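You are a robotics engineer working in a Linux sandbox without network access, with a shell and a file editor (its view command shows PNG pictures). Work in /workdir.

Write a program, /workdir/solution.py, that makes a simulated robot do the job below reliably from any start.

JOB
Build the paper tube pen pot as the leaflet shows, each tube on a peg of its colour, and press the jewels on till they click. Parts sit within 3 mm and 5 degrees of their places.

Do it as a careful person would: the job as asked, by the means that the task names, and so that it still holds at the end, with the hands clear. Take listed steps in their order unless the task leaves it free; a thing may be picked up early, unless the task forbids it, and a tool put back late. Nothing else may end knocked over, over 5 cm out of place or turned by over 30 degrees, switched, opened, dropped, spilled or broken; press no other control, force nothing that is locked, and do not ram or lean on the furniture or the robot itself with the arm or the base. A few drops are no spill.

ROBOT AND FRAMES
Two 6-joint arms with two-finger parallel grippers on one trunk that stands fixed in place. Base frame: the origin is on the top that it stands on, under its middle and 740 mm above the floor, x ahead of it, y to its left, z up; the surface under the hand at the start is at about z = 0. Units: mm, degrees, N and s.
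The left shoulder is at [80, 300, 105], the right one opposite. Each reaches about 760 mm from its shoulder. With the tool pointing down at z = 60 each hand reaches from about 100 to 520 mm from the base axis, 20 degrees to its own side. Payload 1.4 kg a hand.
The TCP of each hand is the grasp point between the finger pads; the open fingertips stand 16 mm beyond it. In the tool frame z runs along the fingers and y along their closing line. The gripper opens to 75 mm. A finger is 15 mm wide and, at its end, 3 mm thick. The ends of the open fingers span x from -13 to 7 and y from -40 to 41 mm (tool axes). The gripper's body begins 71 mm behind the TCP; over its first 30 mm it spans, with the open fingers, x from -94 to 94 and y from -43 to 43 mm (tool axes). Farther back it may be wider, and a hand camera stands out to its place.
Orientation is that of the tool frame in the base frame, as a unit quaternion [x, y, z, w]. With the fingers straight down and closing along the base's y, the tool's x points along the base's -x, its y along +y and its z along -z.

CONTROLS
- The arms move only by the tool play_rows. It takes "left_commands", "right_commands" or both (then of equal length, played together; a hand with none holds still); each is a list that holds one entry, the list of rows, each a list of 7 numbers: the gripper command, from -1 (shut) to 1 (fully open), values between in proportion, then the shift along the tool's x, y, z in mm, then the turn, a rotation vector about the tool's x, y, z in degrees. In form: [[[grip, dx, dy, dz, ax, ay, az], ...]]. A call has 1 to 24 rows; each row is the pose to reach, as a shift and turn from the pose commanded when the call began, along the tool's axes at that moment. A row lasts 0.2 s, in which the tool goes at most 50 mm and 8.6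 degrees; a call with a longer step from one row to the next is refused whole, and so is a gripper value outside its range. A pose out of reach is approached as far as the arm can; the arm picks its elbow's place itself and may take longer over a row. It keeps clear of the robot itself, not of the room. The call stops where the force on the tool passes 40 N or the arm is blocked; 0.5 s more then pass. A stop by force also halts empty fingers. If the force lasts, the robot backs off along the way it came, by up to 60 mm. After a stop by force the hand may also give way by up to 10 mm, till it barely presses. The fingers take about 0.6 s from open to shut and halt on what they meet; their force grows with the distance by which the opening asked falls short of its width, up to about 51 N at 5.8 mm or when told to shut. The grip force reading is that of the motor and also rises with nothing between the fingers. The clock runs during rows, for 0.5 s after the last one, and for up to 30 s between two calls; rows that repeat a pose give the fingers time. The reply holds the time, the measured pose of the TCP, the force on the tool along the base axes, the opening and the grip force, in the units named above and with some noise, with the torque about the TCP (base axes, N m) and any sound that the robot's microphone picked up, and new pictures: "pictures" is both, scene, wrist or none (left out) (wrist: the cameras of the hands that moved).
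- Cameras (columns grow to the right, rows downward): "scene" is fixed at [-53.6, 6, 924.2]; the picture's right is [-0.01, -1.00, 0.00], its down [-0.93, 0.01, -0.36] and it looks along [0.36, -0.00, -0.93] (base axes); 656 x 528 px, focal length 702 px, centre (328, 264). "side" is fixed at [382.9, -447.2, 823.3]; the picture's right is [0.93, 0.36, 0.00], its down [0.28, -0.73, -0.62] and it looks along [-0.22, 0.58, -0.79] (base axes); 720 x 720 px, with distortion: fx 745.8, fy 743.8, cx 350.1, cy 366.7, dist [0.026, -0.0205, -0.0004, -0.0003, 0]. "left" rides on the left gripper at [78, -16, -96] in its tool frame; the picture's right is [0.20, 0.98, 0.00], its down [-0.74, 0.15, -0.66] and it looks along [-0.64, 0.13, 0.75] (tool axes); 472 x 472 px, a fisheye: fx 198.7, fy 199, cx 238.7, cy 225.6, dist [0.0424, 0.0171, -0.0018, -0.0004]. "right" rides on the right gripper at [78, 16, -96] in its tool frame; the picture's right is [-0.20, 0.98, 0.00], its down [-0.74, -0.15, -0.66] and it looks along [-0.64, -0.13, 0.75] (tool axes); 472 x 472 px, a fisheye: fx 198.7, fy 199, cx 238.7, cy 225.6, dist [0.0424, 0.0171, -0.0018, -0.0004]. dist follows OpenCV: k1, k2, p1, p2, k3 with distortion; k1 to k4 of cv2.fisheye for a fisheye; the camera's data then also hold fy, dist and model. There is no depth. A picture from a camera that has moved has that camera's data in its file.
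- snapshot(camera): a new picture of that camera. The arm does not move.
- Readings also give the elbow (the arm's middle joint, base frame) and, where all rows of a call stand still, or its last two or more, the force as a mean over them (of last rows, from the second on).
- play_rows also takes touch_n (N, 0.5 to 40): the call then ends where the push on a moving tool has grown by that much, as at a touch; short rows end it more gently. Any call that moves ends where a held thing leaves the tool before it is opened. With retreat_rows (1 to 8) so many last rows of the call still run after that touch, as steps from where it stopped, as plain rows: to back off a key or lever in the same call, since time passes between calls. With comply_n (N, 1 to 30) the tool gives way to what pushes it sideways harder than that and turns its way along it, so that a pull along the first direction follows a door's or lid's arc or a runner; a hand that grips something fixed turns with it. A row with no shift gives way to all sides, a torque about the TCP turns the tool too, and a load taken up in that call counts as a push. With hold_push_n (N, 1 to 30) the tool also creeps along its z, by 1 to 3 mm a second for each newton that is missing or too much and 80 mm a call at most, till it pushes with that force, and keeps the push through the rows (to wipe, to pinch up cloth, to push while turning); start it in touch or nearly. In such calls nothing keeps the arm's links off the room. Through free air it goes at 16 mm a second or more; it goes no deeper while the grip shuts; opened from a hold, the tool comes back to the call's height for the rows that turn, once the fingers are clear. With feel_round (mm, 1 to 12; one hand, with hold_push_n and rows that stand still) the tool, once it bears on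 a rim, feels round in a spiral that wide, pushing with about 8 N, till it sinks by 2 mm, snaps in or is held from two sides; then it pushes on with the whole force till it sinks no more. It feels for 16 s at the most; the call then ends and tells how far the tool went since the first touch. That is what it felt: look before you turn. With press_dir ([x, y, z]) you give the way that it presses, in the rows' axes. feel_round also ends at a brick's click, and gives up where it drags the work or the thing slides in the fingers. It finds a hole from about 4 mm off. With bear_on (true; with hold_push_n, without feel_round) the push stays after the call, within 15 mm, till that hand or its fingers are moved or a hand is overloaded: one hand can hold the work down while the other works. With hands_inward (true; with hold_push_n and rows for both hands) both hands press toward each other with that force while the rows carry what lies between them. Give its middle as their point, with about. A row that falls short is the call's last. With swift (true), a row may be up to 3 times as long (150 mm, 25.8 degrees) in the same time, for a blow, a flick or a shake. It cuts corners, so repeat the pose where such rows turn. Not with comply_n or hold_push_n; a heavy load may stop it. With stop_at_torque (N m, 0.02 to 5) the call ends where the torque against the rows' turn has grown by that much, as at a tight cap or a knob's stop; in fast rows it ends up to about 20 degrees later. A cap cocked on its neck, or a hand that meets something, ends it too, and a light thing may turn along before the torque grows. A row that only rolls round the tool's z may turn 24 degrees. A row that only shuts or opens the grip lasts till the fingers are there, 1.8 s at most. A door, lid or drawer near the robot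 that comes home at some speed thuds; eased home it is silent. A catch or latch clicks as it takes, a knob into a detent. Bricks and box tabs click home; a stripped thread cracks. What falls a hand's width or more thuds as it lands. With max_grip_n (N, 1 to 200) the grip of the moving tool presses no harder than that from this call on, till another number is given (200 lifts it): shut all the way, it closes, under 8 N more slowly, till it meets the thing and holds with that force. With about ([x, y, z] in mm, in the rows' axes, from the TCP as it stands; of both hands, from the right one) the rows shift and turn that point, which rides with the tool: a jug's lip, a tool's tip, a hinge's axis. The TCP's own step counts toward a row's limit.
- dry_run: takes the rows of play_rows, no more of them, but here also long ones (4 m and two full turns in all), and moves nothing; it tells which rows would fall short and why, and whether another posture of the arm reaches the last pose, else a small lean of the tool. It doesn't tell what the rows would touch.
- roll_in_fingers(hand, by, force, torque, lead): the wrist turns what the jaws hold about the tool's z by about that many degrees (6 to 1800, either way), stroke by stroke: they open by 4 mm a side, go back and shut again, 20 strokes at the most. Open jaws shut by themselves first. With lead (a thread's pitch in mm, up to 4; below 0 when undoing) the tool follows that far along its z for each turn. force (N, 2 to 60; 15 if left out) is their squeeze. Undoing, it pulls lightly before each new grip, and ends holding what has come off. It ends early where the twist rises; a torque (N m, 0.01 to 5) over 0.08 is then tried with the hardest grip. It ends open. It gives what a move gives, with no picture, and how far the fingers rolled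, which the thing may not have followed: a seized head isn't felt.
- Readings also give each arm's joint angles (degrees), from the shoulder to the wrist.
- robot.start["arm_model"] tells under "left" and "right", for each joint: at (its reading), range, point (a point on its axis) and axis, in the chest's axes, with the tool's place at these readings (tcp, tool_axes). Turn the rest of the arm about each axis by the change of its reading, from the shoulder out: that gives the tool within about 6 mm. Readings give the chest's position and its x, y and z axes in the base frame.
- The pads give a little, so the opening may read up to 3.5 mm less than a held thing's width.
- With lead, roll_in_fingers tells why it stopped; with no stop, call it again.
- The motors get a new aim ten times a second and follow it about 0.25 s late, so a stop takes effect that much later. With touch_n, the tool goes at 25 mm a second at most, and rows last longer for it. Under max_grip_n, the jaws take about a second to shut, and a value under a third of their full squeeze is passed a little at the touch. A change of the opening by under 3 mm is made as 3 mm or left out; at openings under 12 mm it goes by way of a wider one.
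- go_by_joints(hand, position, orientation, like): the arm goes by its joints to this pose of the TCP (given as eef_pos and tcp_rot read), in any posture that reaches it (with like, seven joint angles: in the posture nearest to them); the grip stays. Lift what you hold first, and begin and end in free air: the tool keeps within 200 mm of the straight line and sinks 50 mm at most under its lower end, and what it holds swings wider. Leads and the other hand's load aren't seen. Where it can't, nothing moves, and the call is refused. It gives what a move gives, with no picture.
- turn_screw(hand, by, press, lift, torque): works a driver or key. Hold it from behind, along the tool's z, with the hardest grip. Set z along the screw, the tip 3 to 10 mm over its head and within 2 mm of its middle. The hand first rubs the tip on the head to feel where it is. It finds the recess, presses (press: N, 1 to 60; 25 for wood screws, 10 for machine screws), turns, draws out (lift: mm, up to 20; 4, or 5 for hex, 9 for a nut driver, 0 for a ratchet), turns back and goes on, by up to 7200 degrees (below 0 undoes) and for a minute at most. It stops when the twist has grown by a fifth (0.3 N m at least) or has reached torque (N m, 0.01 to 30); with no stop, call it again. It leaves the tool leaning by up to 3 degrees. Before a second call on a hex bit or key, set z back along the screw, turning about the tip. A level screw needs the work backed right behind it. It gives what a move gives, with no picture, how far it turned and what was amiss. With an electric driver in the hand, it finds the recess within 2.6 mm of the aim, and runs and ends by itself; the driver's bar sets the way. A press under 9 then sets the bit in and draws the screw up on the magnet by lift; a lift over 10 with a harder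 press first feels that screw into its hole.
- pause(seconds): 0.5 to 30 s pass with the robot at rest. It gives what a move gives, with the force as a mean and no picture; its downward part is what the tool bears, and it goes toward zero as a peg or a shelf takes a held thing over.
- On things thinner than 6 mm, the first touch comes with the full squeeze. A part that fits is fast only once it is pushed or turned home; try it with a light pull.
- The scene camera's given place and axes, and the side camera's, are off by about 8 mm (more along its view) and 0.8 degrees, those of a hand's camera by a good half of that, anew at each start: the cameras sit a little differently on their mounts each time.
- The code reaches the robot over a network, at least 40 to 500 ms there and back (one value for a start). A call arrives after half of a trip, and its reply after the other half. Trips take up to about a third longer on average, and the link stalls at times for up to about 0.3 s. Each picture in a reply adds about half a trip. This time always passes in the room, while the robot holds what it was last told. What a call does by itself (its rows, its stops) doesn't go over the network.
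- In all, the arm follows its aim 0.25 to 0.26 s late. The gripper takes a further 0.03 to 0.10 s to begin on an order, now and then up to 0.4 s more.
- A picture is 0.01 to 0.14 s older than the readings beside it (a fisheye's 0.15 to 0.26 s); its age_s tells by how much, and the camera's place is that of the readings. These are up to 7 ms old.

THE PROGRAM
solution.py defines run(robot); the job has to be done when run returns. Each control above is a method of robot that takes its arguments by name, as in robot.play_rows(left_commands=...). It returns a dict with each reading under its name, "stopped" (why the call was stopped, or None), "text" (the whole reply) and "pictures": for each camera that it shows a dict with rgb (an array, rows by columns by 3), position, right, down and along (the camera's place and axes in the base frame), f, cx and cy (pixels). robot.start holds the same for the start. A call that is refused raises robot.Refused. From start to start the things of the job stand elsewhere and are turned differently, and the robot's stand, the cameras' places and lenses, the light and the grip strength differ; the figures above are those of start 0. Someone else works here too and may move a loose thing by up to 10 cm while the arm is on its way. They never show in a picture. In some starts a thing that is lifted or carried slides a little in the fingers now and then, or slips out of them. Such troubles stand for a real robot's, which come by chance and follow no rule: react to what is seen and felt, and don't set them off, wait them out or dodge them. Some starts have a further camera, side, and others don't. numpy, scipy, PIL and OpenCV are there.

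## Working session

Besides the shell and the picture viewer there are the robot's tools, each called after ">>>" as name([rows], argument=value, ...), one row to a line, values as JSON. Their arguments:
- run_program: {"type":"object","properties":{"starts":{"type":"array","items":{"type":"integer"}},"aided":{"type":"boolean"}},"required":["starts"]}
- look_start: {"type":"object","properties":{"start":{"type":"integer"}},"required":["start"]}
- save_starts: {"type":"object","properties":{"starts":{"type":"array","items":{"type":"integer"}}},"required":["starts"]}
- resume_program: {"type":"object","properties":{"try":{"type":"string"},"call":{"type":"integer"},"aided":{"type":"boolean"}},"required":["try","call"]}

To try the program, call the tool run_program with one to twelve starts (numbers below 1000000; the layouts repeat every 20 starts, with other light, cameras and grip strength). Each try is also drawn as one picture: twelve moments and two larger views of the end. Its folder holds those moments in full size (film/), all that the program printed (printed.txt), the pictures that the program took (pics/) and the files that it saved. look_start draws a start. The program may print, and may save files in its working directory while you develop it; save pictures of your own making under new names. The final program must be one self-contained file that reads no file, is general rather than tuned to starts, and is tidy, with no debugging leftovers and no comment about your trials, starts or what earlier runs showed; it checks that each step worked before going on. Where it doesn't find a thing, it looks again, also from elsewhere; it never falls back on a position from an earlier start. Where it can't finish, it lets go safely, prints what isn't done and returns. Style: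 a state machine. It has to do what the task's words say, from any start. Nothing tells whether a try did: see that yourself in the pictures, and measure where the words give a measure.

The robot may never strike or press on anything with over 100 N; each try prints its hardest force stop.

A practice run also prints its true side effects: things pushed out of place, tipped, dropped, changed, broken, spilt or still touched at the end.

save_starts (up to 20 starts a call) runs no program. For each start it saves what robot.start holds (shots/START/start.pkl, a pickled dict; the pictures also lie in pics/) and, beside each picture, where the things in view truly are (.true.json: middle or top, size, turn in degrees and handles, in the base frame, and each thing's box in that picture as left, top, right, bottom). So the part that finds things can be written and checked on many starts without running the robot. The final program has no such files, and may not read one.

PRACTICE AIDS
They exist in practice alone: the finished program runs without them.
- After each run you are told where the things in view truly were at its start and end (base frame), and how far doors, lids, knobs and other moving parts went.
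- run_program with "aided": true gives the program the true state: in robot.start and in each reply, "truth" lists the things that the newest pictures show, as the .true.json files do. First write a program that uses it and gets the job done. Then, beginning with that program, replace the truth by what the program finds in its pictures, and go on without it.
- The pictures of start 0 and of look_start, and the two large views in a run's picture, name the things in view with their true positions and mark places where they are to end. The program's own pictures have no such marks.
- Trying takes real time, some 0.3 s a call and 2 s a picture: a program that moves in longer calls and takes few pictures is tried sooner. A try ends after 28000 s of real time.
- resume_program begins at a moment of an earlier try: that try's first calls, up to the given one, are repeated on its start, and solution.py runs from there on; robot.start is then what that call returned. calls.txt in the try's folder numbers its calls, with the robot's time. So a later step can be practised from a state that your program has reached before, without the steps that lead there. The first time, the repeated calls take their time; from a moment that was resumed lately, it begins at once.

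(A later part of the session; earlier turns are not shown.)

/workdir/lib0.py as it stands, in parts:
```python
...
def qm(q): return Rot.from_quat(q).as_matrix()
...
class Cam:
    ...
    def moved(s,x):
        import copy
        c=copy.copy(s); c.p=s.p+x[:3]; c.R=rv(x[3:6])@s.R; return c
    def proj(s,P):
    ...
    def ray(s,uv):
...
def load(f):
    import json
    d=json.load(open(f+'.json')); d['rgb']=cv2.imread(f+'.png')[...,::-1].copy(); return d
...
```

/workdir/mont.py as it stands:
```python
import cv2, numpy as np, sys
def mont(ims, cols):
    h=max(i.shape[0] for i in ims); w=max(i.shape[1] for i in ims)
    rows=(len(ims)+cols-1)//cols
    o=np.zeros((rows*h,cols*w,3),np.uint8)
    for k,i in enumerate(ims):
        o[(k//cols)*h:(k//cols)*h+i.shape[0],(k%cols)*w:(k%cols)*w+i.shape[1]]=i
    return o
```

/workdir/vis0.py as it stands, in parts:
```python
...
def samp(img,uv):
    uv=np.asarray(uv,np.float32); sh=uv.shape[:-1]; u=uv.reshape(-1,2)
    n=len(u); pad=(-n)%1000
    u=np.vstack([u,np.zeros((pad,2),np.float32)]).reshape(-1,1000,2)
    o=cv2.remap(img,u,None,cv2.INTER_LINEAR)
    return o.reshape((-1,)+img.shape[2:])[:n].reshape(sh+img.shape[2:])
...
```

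View /workdir/v/a.png

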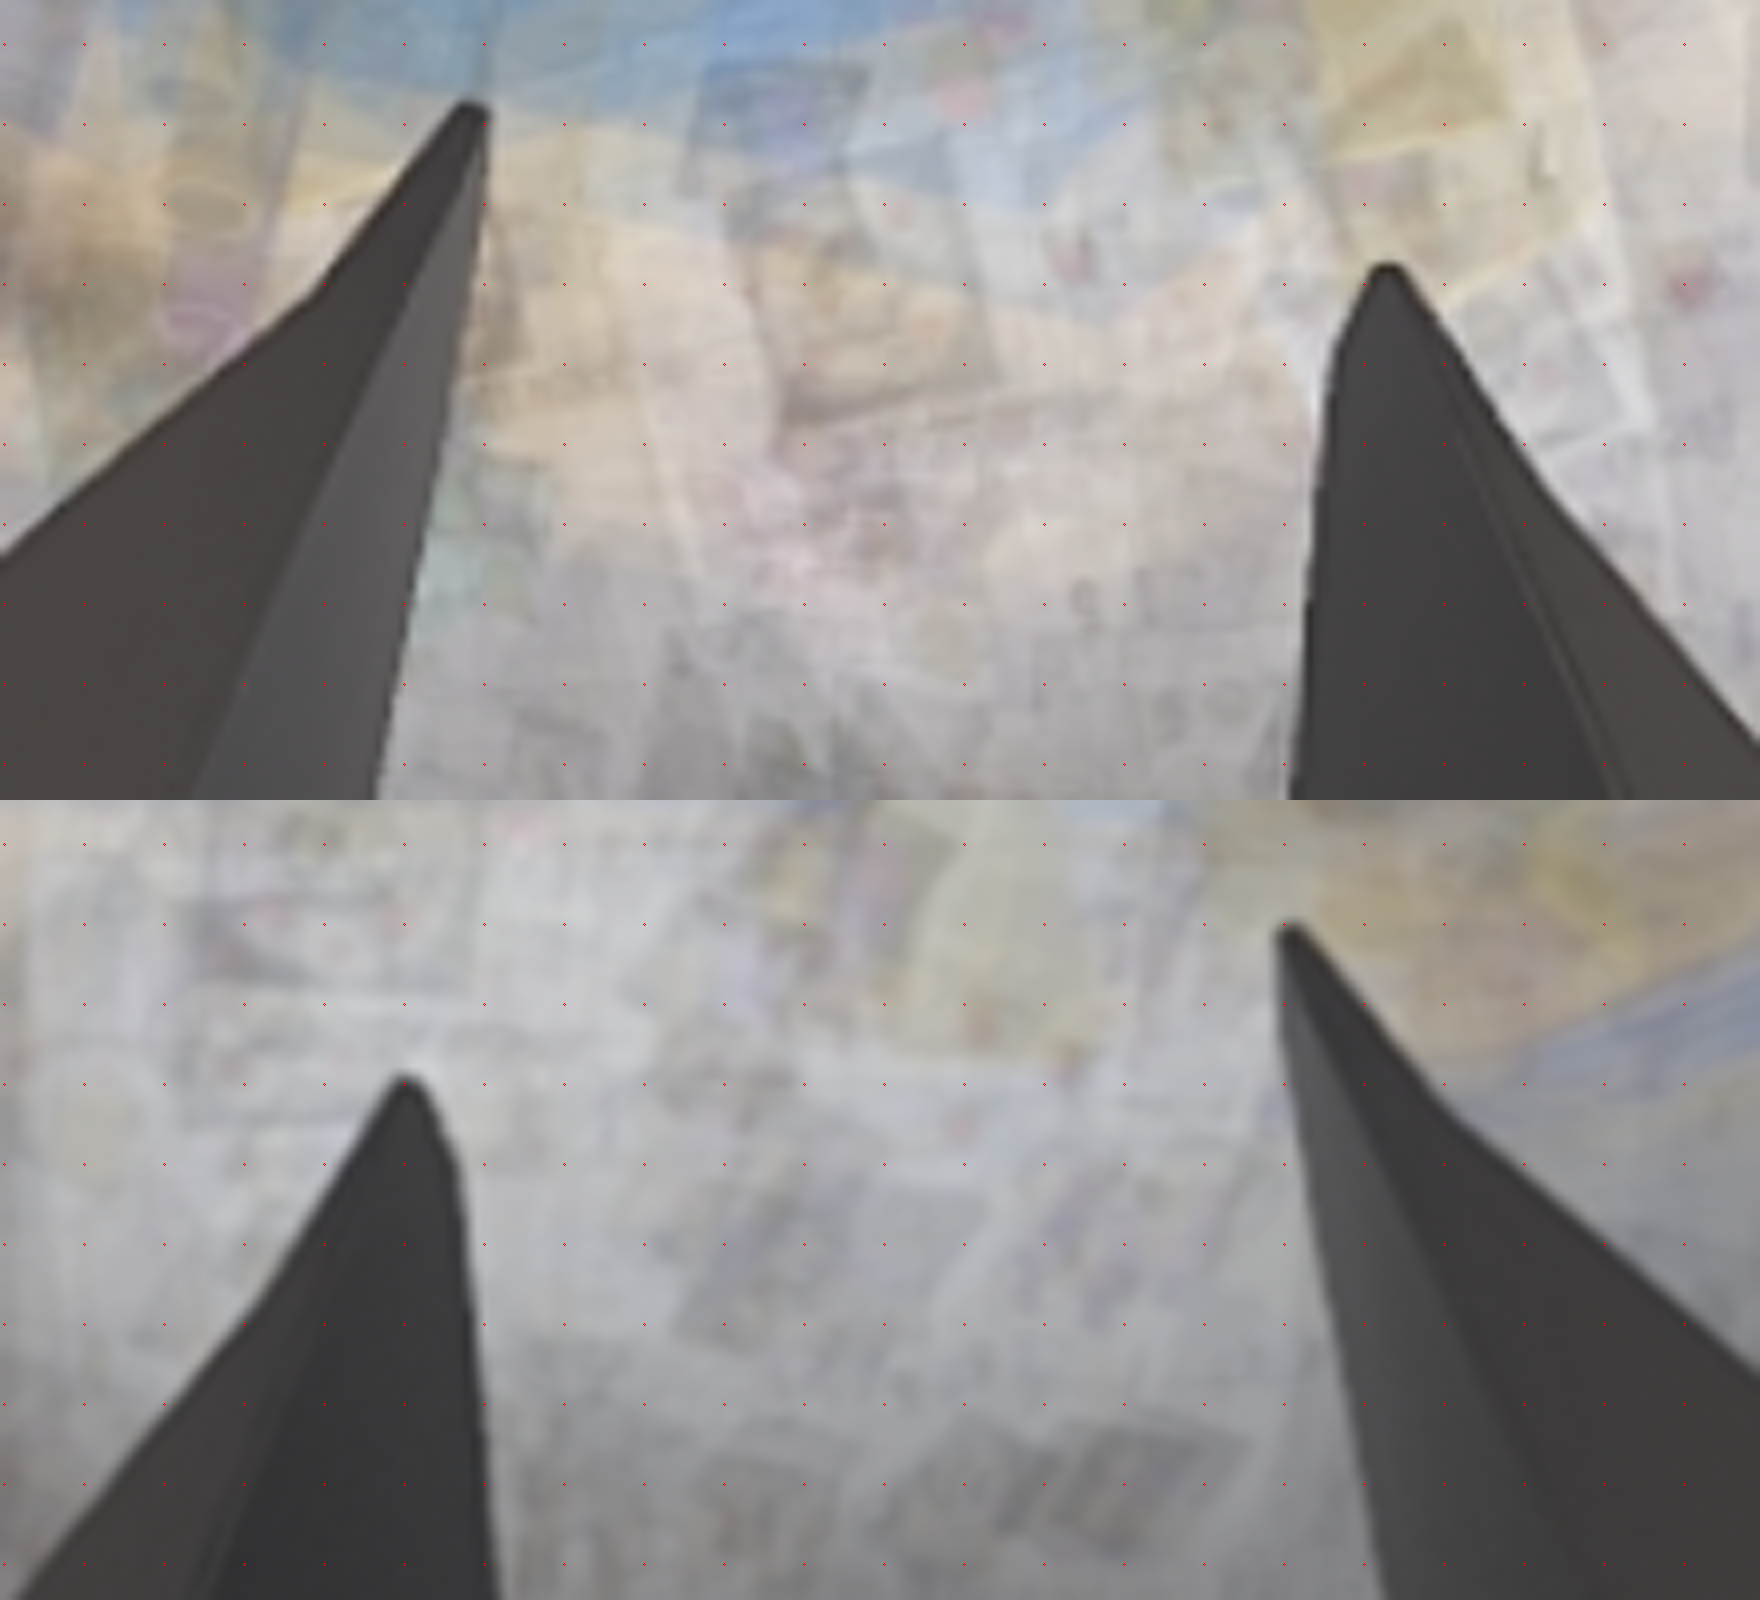

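```bash
cd /workdir; cat > t3.py <<'E'
from vis0 import *
from mont import mont
import pickle
from scipy.optimize import least_squares
np.set_printoptions(suppress=True,linewidth=200)
def toolcam(rs,h):
    r=rs[0]; c=Cam(r['pictures'][h]); Rs=[qm(r[h+'_tcp_rot']) for r in rs]; cs=[Cam(r['pictures'][h]) for r in rs]
    c.p=np.mean([R.T@(k.p-r[h+'_eef_pos']) for R,k,r in zip(Rs,cs,rs)],0)
    c.R=Rot.from_matrix([R.T@k.R for R,k in zip(Rs,cs)]).mean().as_matrix()
    c.rgb=np.mean([k.rgb for k in cs],0).astype(np.float32); return c
cams=[]
for run in ('006_start0','006_start22'):
    st,out=pickle.load(open(f'runs/{run}/cal.pkl','rb'))
    for h in ('left','right'): cams.append(toolcam([r for n,r in out if n==h],h))
for s in range(20):
    st=pickle.load(open(f'shots/{s}/start.pkl','rb'))
    for h in ('left','right'): cams.append(toolcam([st],h))
pickle.dump(cams,open('fcams.pkl','wb'))
c=cams[0]; px=lambda a:(np.array(a,float)+.5)/8-.5+[130,175]
near=px([[490,108],[462,100],[489,150],[312,298]]); far=px([[1376,264],[1398,263],[1338,345],[1555,498]])
def res(x):
    k=c.moved(np.r_[x[:3],0,0,0]); P=np.array([[5.5,37.5,16],[x[3],x[4],x[5]],[x[6],37.5,x[7]],x[8:11]])
    return np.r_[(k.proj(P*[1,-1,1])-near).ravel(),(k.proj(P)-far).ravel(),(x[5]-16)*.1]
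r=least_squares(res,[0,0,0,5,40,16,-6,16,5,45,-5]); print(r.x.round(1),r.fun.round(1))
k=c.moved(np.r_[r.x[:3],0,0,0])
def ony(uv,y):
    d=k.ray(px(uv)); return (k.p+d*(y-k.p[1])/d[1]).round(1)
def onx(uv,x):
    d=k.ray(px(uv)); return (k.p+d*(x-k.p[0])/d[0]).round(1)
print('inner edge',ony([195,790],-37.5),ony([1620,790],37.5),ony([1460,420],37.5))
print('flare',ony([376,798],-37.5),ony([1290,798],37.5),ony([1314,500],37.5))
for x in (3,6,9):print('outer',onx([0,555],x),onx([1758,742],x))
E
python3 t3.py
```

```text
[ -5.8  -5.    5.3   5.6  39.8  16.6  -1.5  17.    7.8  43.6 -13.6] [-0.1 -0.1  0.  -0.2 -0.3  2.9 -0.   0.1 -0.1  0.1 -0.   0.3  0.6 -3.1  0.  -0.2  0.1]
inner edge [ 15.5 -37.5 -55.7] [  9.7  37.5 -41.6] [ 7.9 37.5 -6.7]
flare [-30.7 -37.5 -24.4] [-29.7  37.5 -14.2] [-14.   37.5   6.9]
outer [  3.  -57.1 -34.7] [  3.   57.9 -31.1]
outer [  6.  -55.5 -37.2] [  6.   54.6 -33.7]
outer [  9.  -53.9 -39.7] [  9.   51.2 -36.3]
```

```bash
cd /workdir; cat > t3.py <<'E'
from vis0 import *
from mont import mont
import pickle,time
from scipy.optimize import least_squares
np.set_printoptions(suppress=True,linewidth=200)
cams=pickle.load(open('fcams.pkl','rb'))
c=cams[0]; px=lambda a:(np.array(a,float)+.5)/8-.5+[130,175]
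k=c.moved(np.r_[-5.8,-5,5.3,0,0,0])
def on(uv,ax,v):
    d=k.ray(px(uv)); return k.p+d*(v-k.p[ax])/d[ax]
near=[on([120,462],0,7),on([312,298],0,7),on([462,101],0,5.5),on([490,107],0,5.5),on([487,160],1,-37.5),on([424,520],1,-37.5)]
far=[on([1308,580],1,37.5),on([1338,345],1,37.5),on([1376,264],0,5.5),on([1398,263],0,5.5),on([1555,498],0,7),on([1690,662],0,7)]
V=np.array([near,far]); print(V.round(1).tolist())
def outline(V,sg):
    A=[];B=[]
    for f in V*[1,sg,1]:
        for a,b in zip(f[:-1],f[1:]):
            n=int(np.clip(np.linalg.norm(b-a)/1.5,3,10)); t=(np.arange(n)+.5)[:,None]/n
            A.append(a+t*(b-a)); B.append(np.tile((b-a)/np.linalg.norm(b-a),(n,1)))
    return np.vstack(A),np.vstack(B)
def edges(c,V,sg):
    P,T=outline(V,sg); uv=c.proj(P); t=c.proj(P+.1*T)-uv; t/=np.linalg.norm(t,axis=1)[:,None]
    return P,uv,sg*t[:,::-1]*[1,-1]
def fitf(c,sg,V):
    L=np.log(cv2.GaussianBlur(c.rgb.max(2).astype(np.float32),(0,0),.7)+10)
    P,uv,n=edges(c,V,sg)
    g=np.arange(-11,11.1,1.); G=np.stack(np.meshgrid(g,g,np.arange(-9,9.1,3)),-1).reshape(-1,3)@c.R.T
    U=c.proj(P[None]-G[:,None]); sc=np.clip(samp(L,U+1.5*n)-samp(L,U-1.5*n),-.3,.5).mean(1)
    x=G[np.argmax(sc)]
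    lin=cv2.GaussianBlur(c.rgb.max(2).astype(np.float32),(0,0),.6)
    s=np.arange(-2.5,2.51,.25)
    for it in range(3):
        uv=c.proj(P-x); pr=samp(lin,uv[:,None]+s[None,:,None]*n[:,None]); d=np.maximum(np.diff(pr,axis=1),0)**2
        off=(d*(s[1:]-.125)).sum(1)/(d.sum(1)+1e-6); w=np.clip((pr[:,-1]-pr[:,0])/25,0,1); tgt=uv+off[:,None]*n
        r=least_squares(lambda x:np.r_[w*((c.proj(P-x)-tgt)*n).sum(1),x*.02],x,loss='cauchy',f_scale=.4); x=r.x
    return x,sc.max(),r.fun[:-3],(tgt,n,w)
X=[]
for i,c in enumerate(cams):
    x,sc,f,_=fitf(c,1-2*(i%2),V); X.append(x*[1,1-2*(i%2),1]); print(i,x.round(1),round(sc,2),f.std().round(2),end=' | ' if i%3<2 else '\n')
print(); print(np.mean(X[4:],0),np.std(X[4:],0))
E
python3 t3.py
```

```text
[[[7.0, -50.8, -29.7], [7.0, -43.8, -12.6], [5.5, -39.7, 16.2], [5.5, -37.4, 16.0], [-0.2, -37.5, 17.0], [-19.9, -37.5, -5.0]], [[-18.4, 37.5, 1.2], [-3.3, 37.5, 15.8], [5.5, 37.6, 16.2], [5.5, 40.0, 17.0], [7.0, 44.3, -12.8], [7.0, 50.3, -27.9]]]
0 [-5.9 -4.9  4.5] 0.5 0.44 | 1 [-1.4  0.9  0.9] 0.5 0.47 | 2 [0.9 1.8 0.6] 0.49 0.34
3 [-2.4  2.   2.5] 0.5 0.71 | 4 [-5.8 -5.   4.4] 0.49 0.44 | 5 [-2.5  1.2  0.4] 0.46 0.45
6 [-0.4  1.8  2.3] 0.45 0.36 | 7 [-6.9  5.4 11.6] 0.46 0.47 | 8 [ 7.1  0.  -6.6] 0.49 0.37
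9 [4.1 0.5 4.3] 0.5 0.47 | 10 [-1.8  3.3 -1.9] 0.47 0.42 | 11 [-2.  -5.6  0.5] 0.45 0.37
12 [0.1 0.7 3.8] 0.49 0.45 | 13 [-5.1  0.1  5.1] 0.48 0.48 | 14 [-0.5  2.8  7.5] 0.5 0.52
15 [ 3.1 -3.2 -0.9] 0.46 0.36 | 16 [-6.6  4.8  5.1] 0.48 0.53 | 17 [-3.1 -3.2 -2.7] 0.48 0.49
18 [-0.2  0.7 -2.7] 0.46 0.41 | 19 [-4.9  0.8  4.2] 0.41 0.47 | 20 [-6.5 -2.7  3.7] 0.5 0.39
21 [ 2.2  6.5 -2. ] 0.48 0.46 | 22 [2.9 2.7 4.7] 0.47 0.48 | 23 [-3.2  4.9  0.3] 0.48 0.49
24 [-1.5  2.3  5. ] 0.5 0.34 | 25 [ 6.8 -3.  -5.2] 0.45 0.37 | 26 [ 0.5 -3.1  0.7] 0.48 0.41
27 [ 1.3  0.  -1.1] 0.5 0.42 | 28 [ 1.8  8.5 -1.6] 0.47 0.39 | 29 [-6.4 -1.5  8.3] 0.5 0.59
30 [-8.3 -0.2  3.2] 0.48 0.5 | 31 [-0.9  0.1 -3.5] 0.48 0.55 | 32 [-1.  -2.7  2.6] 0.5 0.49
33 [-6.   1.8 -1.1] 0.46 0.57 | 34 [-2.8  5.3 -2.5] 0.49 0.45 | 35 [ 3.3  0.6 -0.7] 0.48 0.6
36 [-4.1 -2.2  3.2] 0.5 0.39 | 37 [-4.  -4.   7.4] 0.45 0.54 | 38 [-2.7 -1.6  5.1] 0.5 0.39
39 [ 2.2 -3.2  5.9] 0.47 0.43 | 40 [-6.2 -1.8 10. ] 0.44 0.43 | 41 [-8.3 -2.7  8.8] 0.41 0.54
42 [ 5.   1.5 -0. ] 0.49 0.46 | 43 [ 4.8 -0.1 -3.1] 0.45 0.28 | 
[-1.40935422  0.49192659  2.05956611] [4.12721142 3.19584055 4.26288901]
```

```bash
cd /workdir; cat > t4.py <<'E'
exec(open('t3.py').read().split('X=[]')[0])
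V0=V.copy()
extra=[]
for f,op in (('003',38.0),('004',0.),('009',0.),('001',75.)):
    import copy
    c=copy.copy(cams[0]); c.rgb=load(f'runs/003_start0/pics/{f}_left')['rgb'].astype(np.float32); extra.append((c,op))
def opened(V,op): return V+np.array([[0,1,0],[0,-1,0]])[:,None]*(75-op)/2
X=[np.r_[fitf(c,1-2*(i%2),V)[0],0,0,0] for i,c in enumerate(cams)]
use=[0,1,2,3]+list(range(6,44,1))
NS=[[int(np.clip(np.linalg.norm(b-a)/1.5,3,10)) for a,b in zip(f[:-1],f[1:])] for f in V0]
def outl(V,sg):
    A=[];B=[]
    for f,ns in zip(V*[1,sg,1],NS):
        for a,b,n in zip(f[:-1],f[1:],ns):
            t=(np.arange(n)+.5)[:,None]/n
            A.append(a+t*(b-a)); B.append(np.tile((b-a)/np.linalg.norm(b-a),(n,1)))
    return np.vstack(A),np.vstack(B)
seg=np.concatenate([[f*5+j]*n for f in range(2) for j,n in enumerate(NS[f])])
def meas(c,x,V,sg,op):
    k=c.moved(x); P,T=outl(opened(V,op),sg); uv=k.proj(P); t=k.proj(P+.1*T)-uv; t/=np.linalg.norm(t,axis=1)[:,None]; n=sg*t[:,::-1]*[1,-1]
    lin=cv2.GaussianBlur(c.rgb.max(2),(0,0),.6); s=np.arange(-2.5,2.51,.25)
    pr=samp(lin,uv[:,None]+s[None,:,None]*n[:,None]); d=np.maximum(np.diff(pr,axis=1),0)**2
    off=(d*(s[1:]-.125)).sum(1)/(d.sum(1)+1e-6); w=np.clip((pr[:,-1]-pr[:,0])/25,0,1)
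    if op<10: w=w*np.isin(seg,[0,1,2,7,8,9])
    return uv+off[:,None]*n,n,w
for it in range(4):
    obs=[(i,75,1 if i>3 else 3,meas(cams[i],X[i],V,1-2*(i%2),75)) for i in use]+[(0,op,3,meas(c,X[0],V,1,op)) for c,op in extra]
    def res(z):
        W=z[:36].reshape(2,6,3); o=[]
        cs={i:cams[i].moved(z[36+6*j:42+6*j]) for j,i in enumerate(use)}
        for i,op,wt,(tg,n,w) in obs:
            o.append(wt*w*((cs[i].proj(outl(opened(W,op),1-2*(i%2))[0])-tg)*n).sum(1)/.3)
        xs=z[36:].reshape(-1,6)
        return np.concatenate(o+[(xs/[40,40,40,.45,.45,.45]).ravel(),(W-V0).ravel()/2,(W[0,2]*[1,-1,1]-W[1,3])*10,(W[0,3]*[1,-1,1]-W[1,2])*10,(W[0,1]*[1,-1,1]-W[1,4])*3,[(W[0,3,0]-5.5)*10,(W[0,3,2]-16)*10]])
    r=least_squares(res,np.r_[V.ravel(),np.ravel([X[i] for i in use])],loss='soft_l1',max_nfev=6)
    V=r.x[:36].reshape(2,6,3)
    for j,i in enumerate(use): X[i]=r.x[36+6*j:42+6*j]
    print(it,np.median(np.abs(r.fun))*.3,X[0].round(1))
print(V.round(2).tolist())
A=np.array([X[i]*[1,1-2*(i%2),1,1,1,1] for i in use]); print(A.mean(0).round(2),A.std(0).round(2))
E
time python3 t4.py
```

```text
[[[7.0, -50.8, -29.7], [7.0, -43.8, -12.6], [5.5, -39.7, 16.2], [5.5, -37.4, 16.0], [-0.2, -37.5, 17.0], [-19.9, -37.5, -5.0]], [[-18.4, 37.5, 1.2], [-3.3, 37.5, 15.8], [5.5, 37.6, 16.2], [5.5, 40.0, 17.0], [7.0, 44.3, -12.8], [7.0, 50.3, -27.9]]]
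0 0.11717632417988579 [-5.8 -4.3  4.7  0.1  0.   0.3]
1 0.09647057716060123 [-5.7 -4.3  4.5  0.1  0.1  0.3]
2 0.08690741029828149 [-5.8 -4.4  4.4  0.1  0.2  0.3]
3 0.08504556134711608 [-5.8 -4.4  4.4  0.1  0.2  0.3]
[[[7.51, -50.87, -29.65], [7.37, -44.09, -13.05], [6.71, -39.6, 14.49], [5.54, -37.45, 16.03], [-3.38, -37.12, 16.02], [-21.25, -37.2, -3.86]], [[-18.48, 37.57, 1.28], [-4.96, 37.56, 16.15], [5.42, 37.53, 15.98], [6.83, 39.43, 14.57], [7.82, 43.17, -12.95], [7.77, 49.51, -28.22]]]
[-1.33  0.51  2.16 -0.13  0.1  -0.01] [3.98 2.98 4.11 0.23 0.23 0.21]
real	0m30.767s
user	0m32.794s
sys	0m0.520s
```

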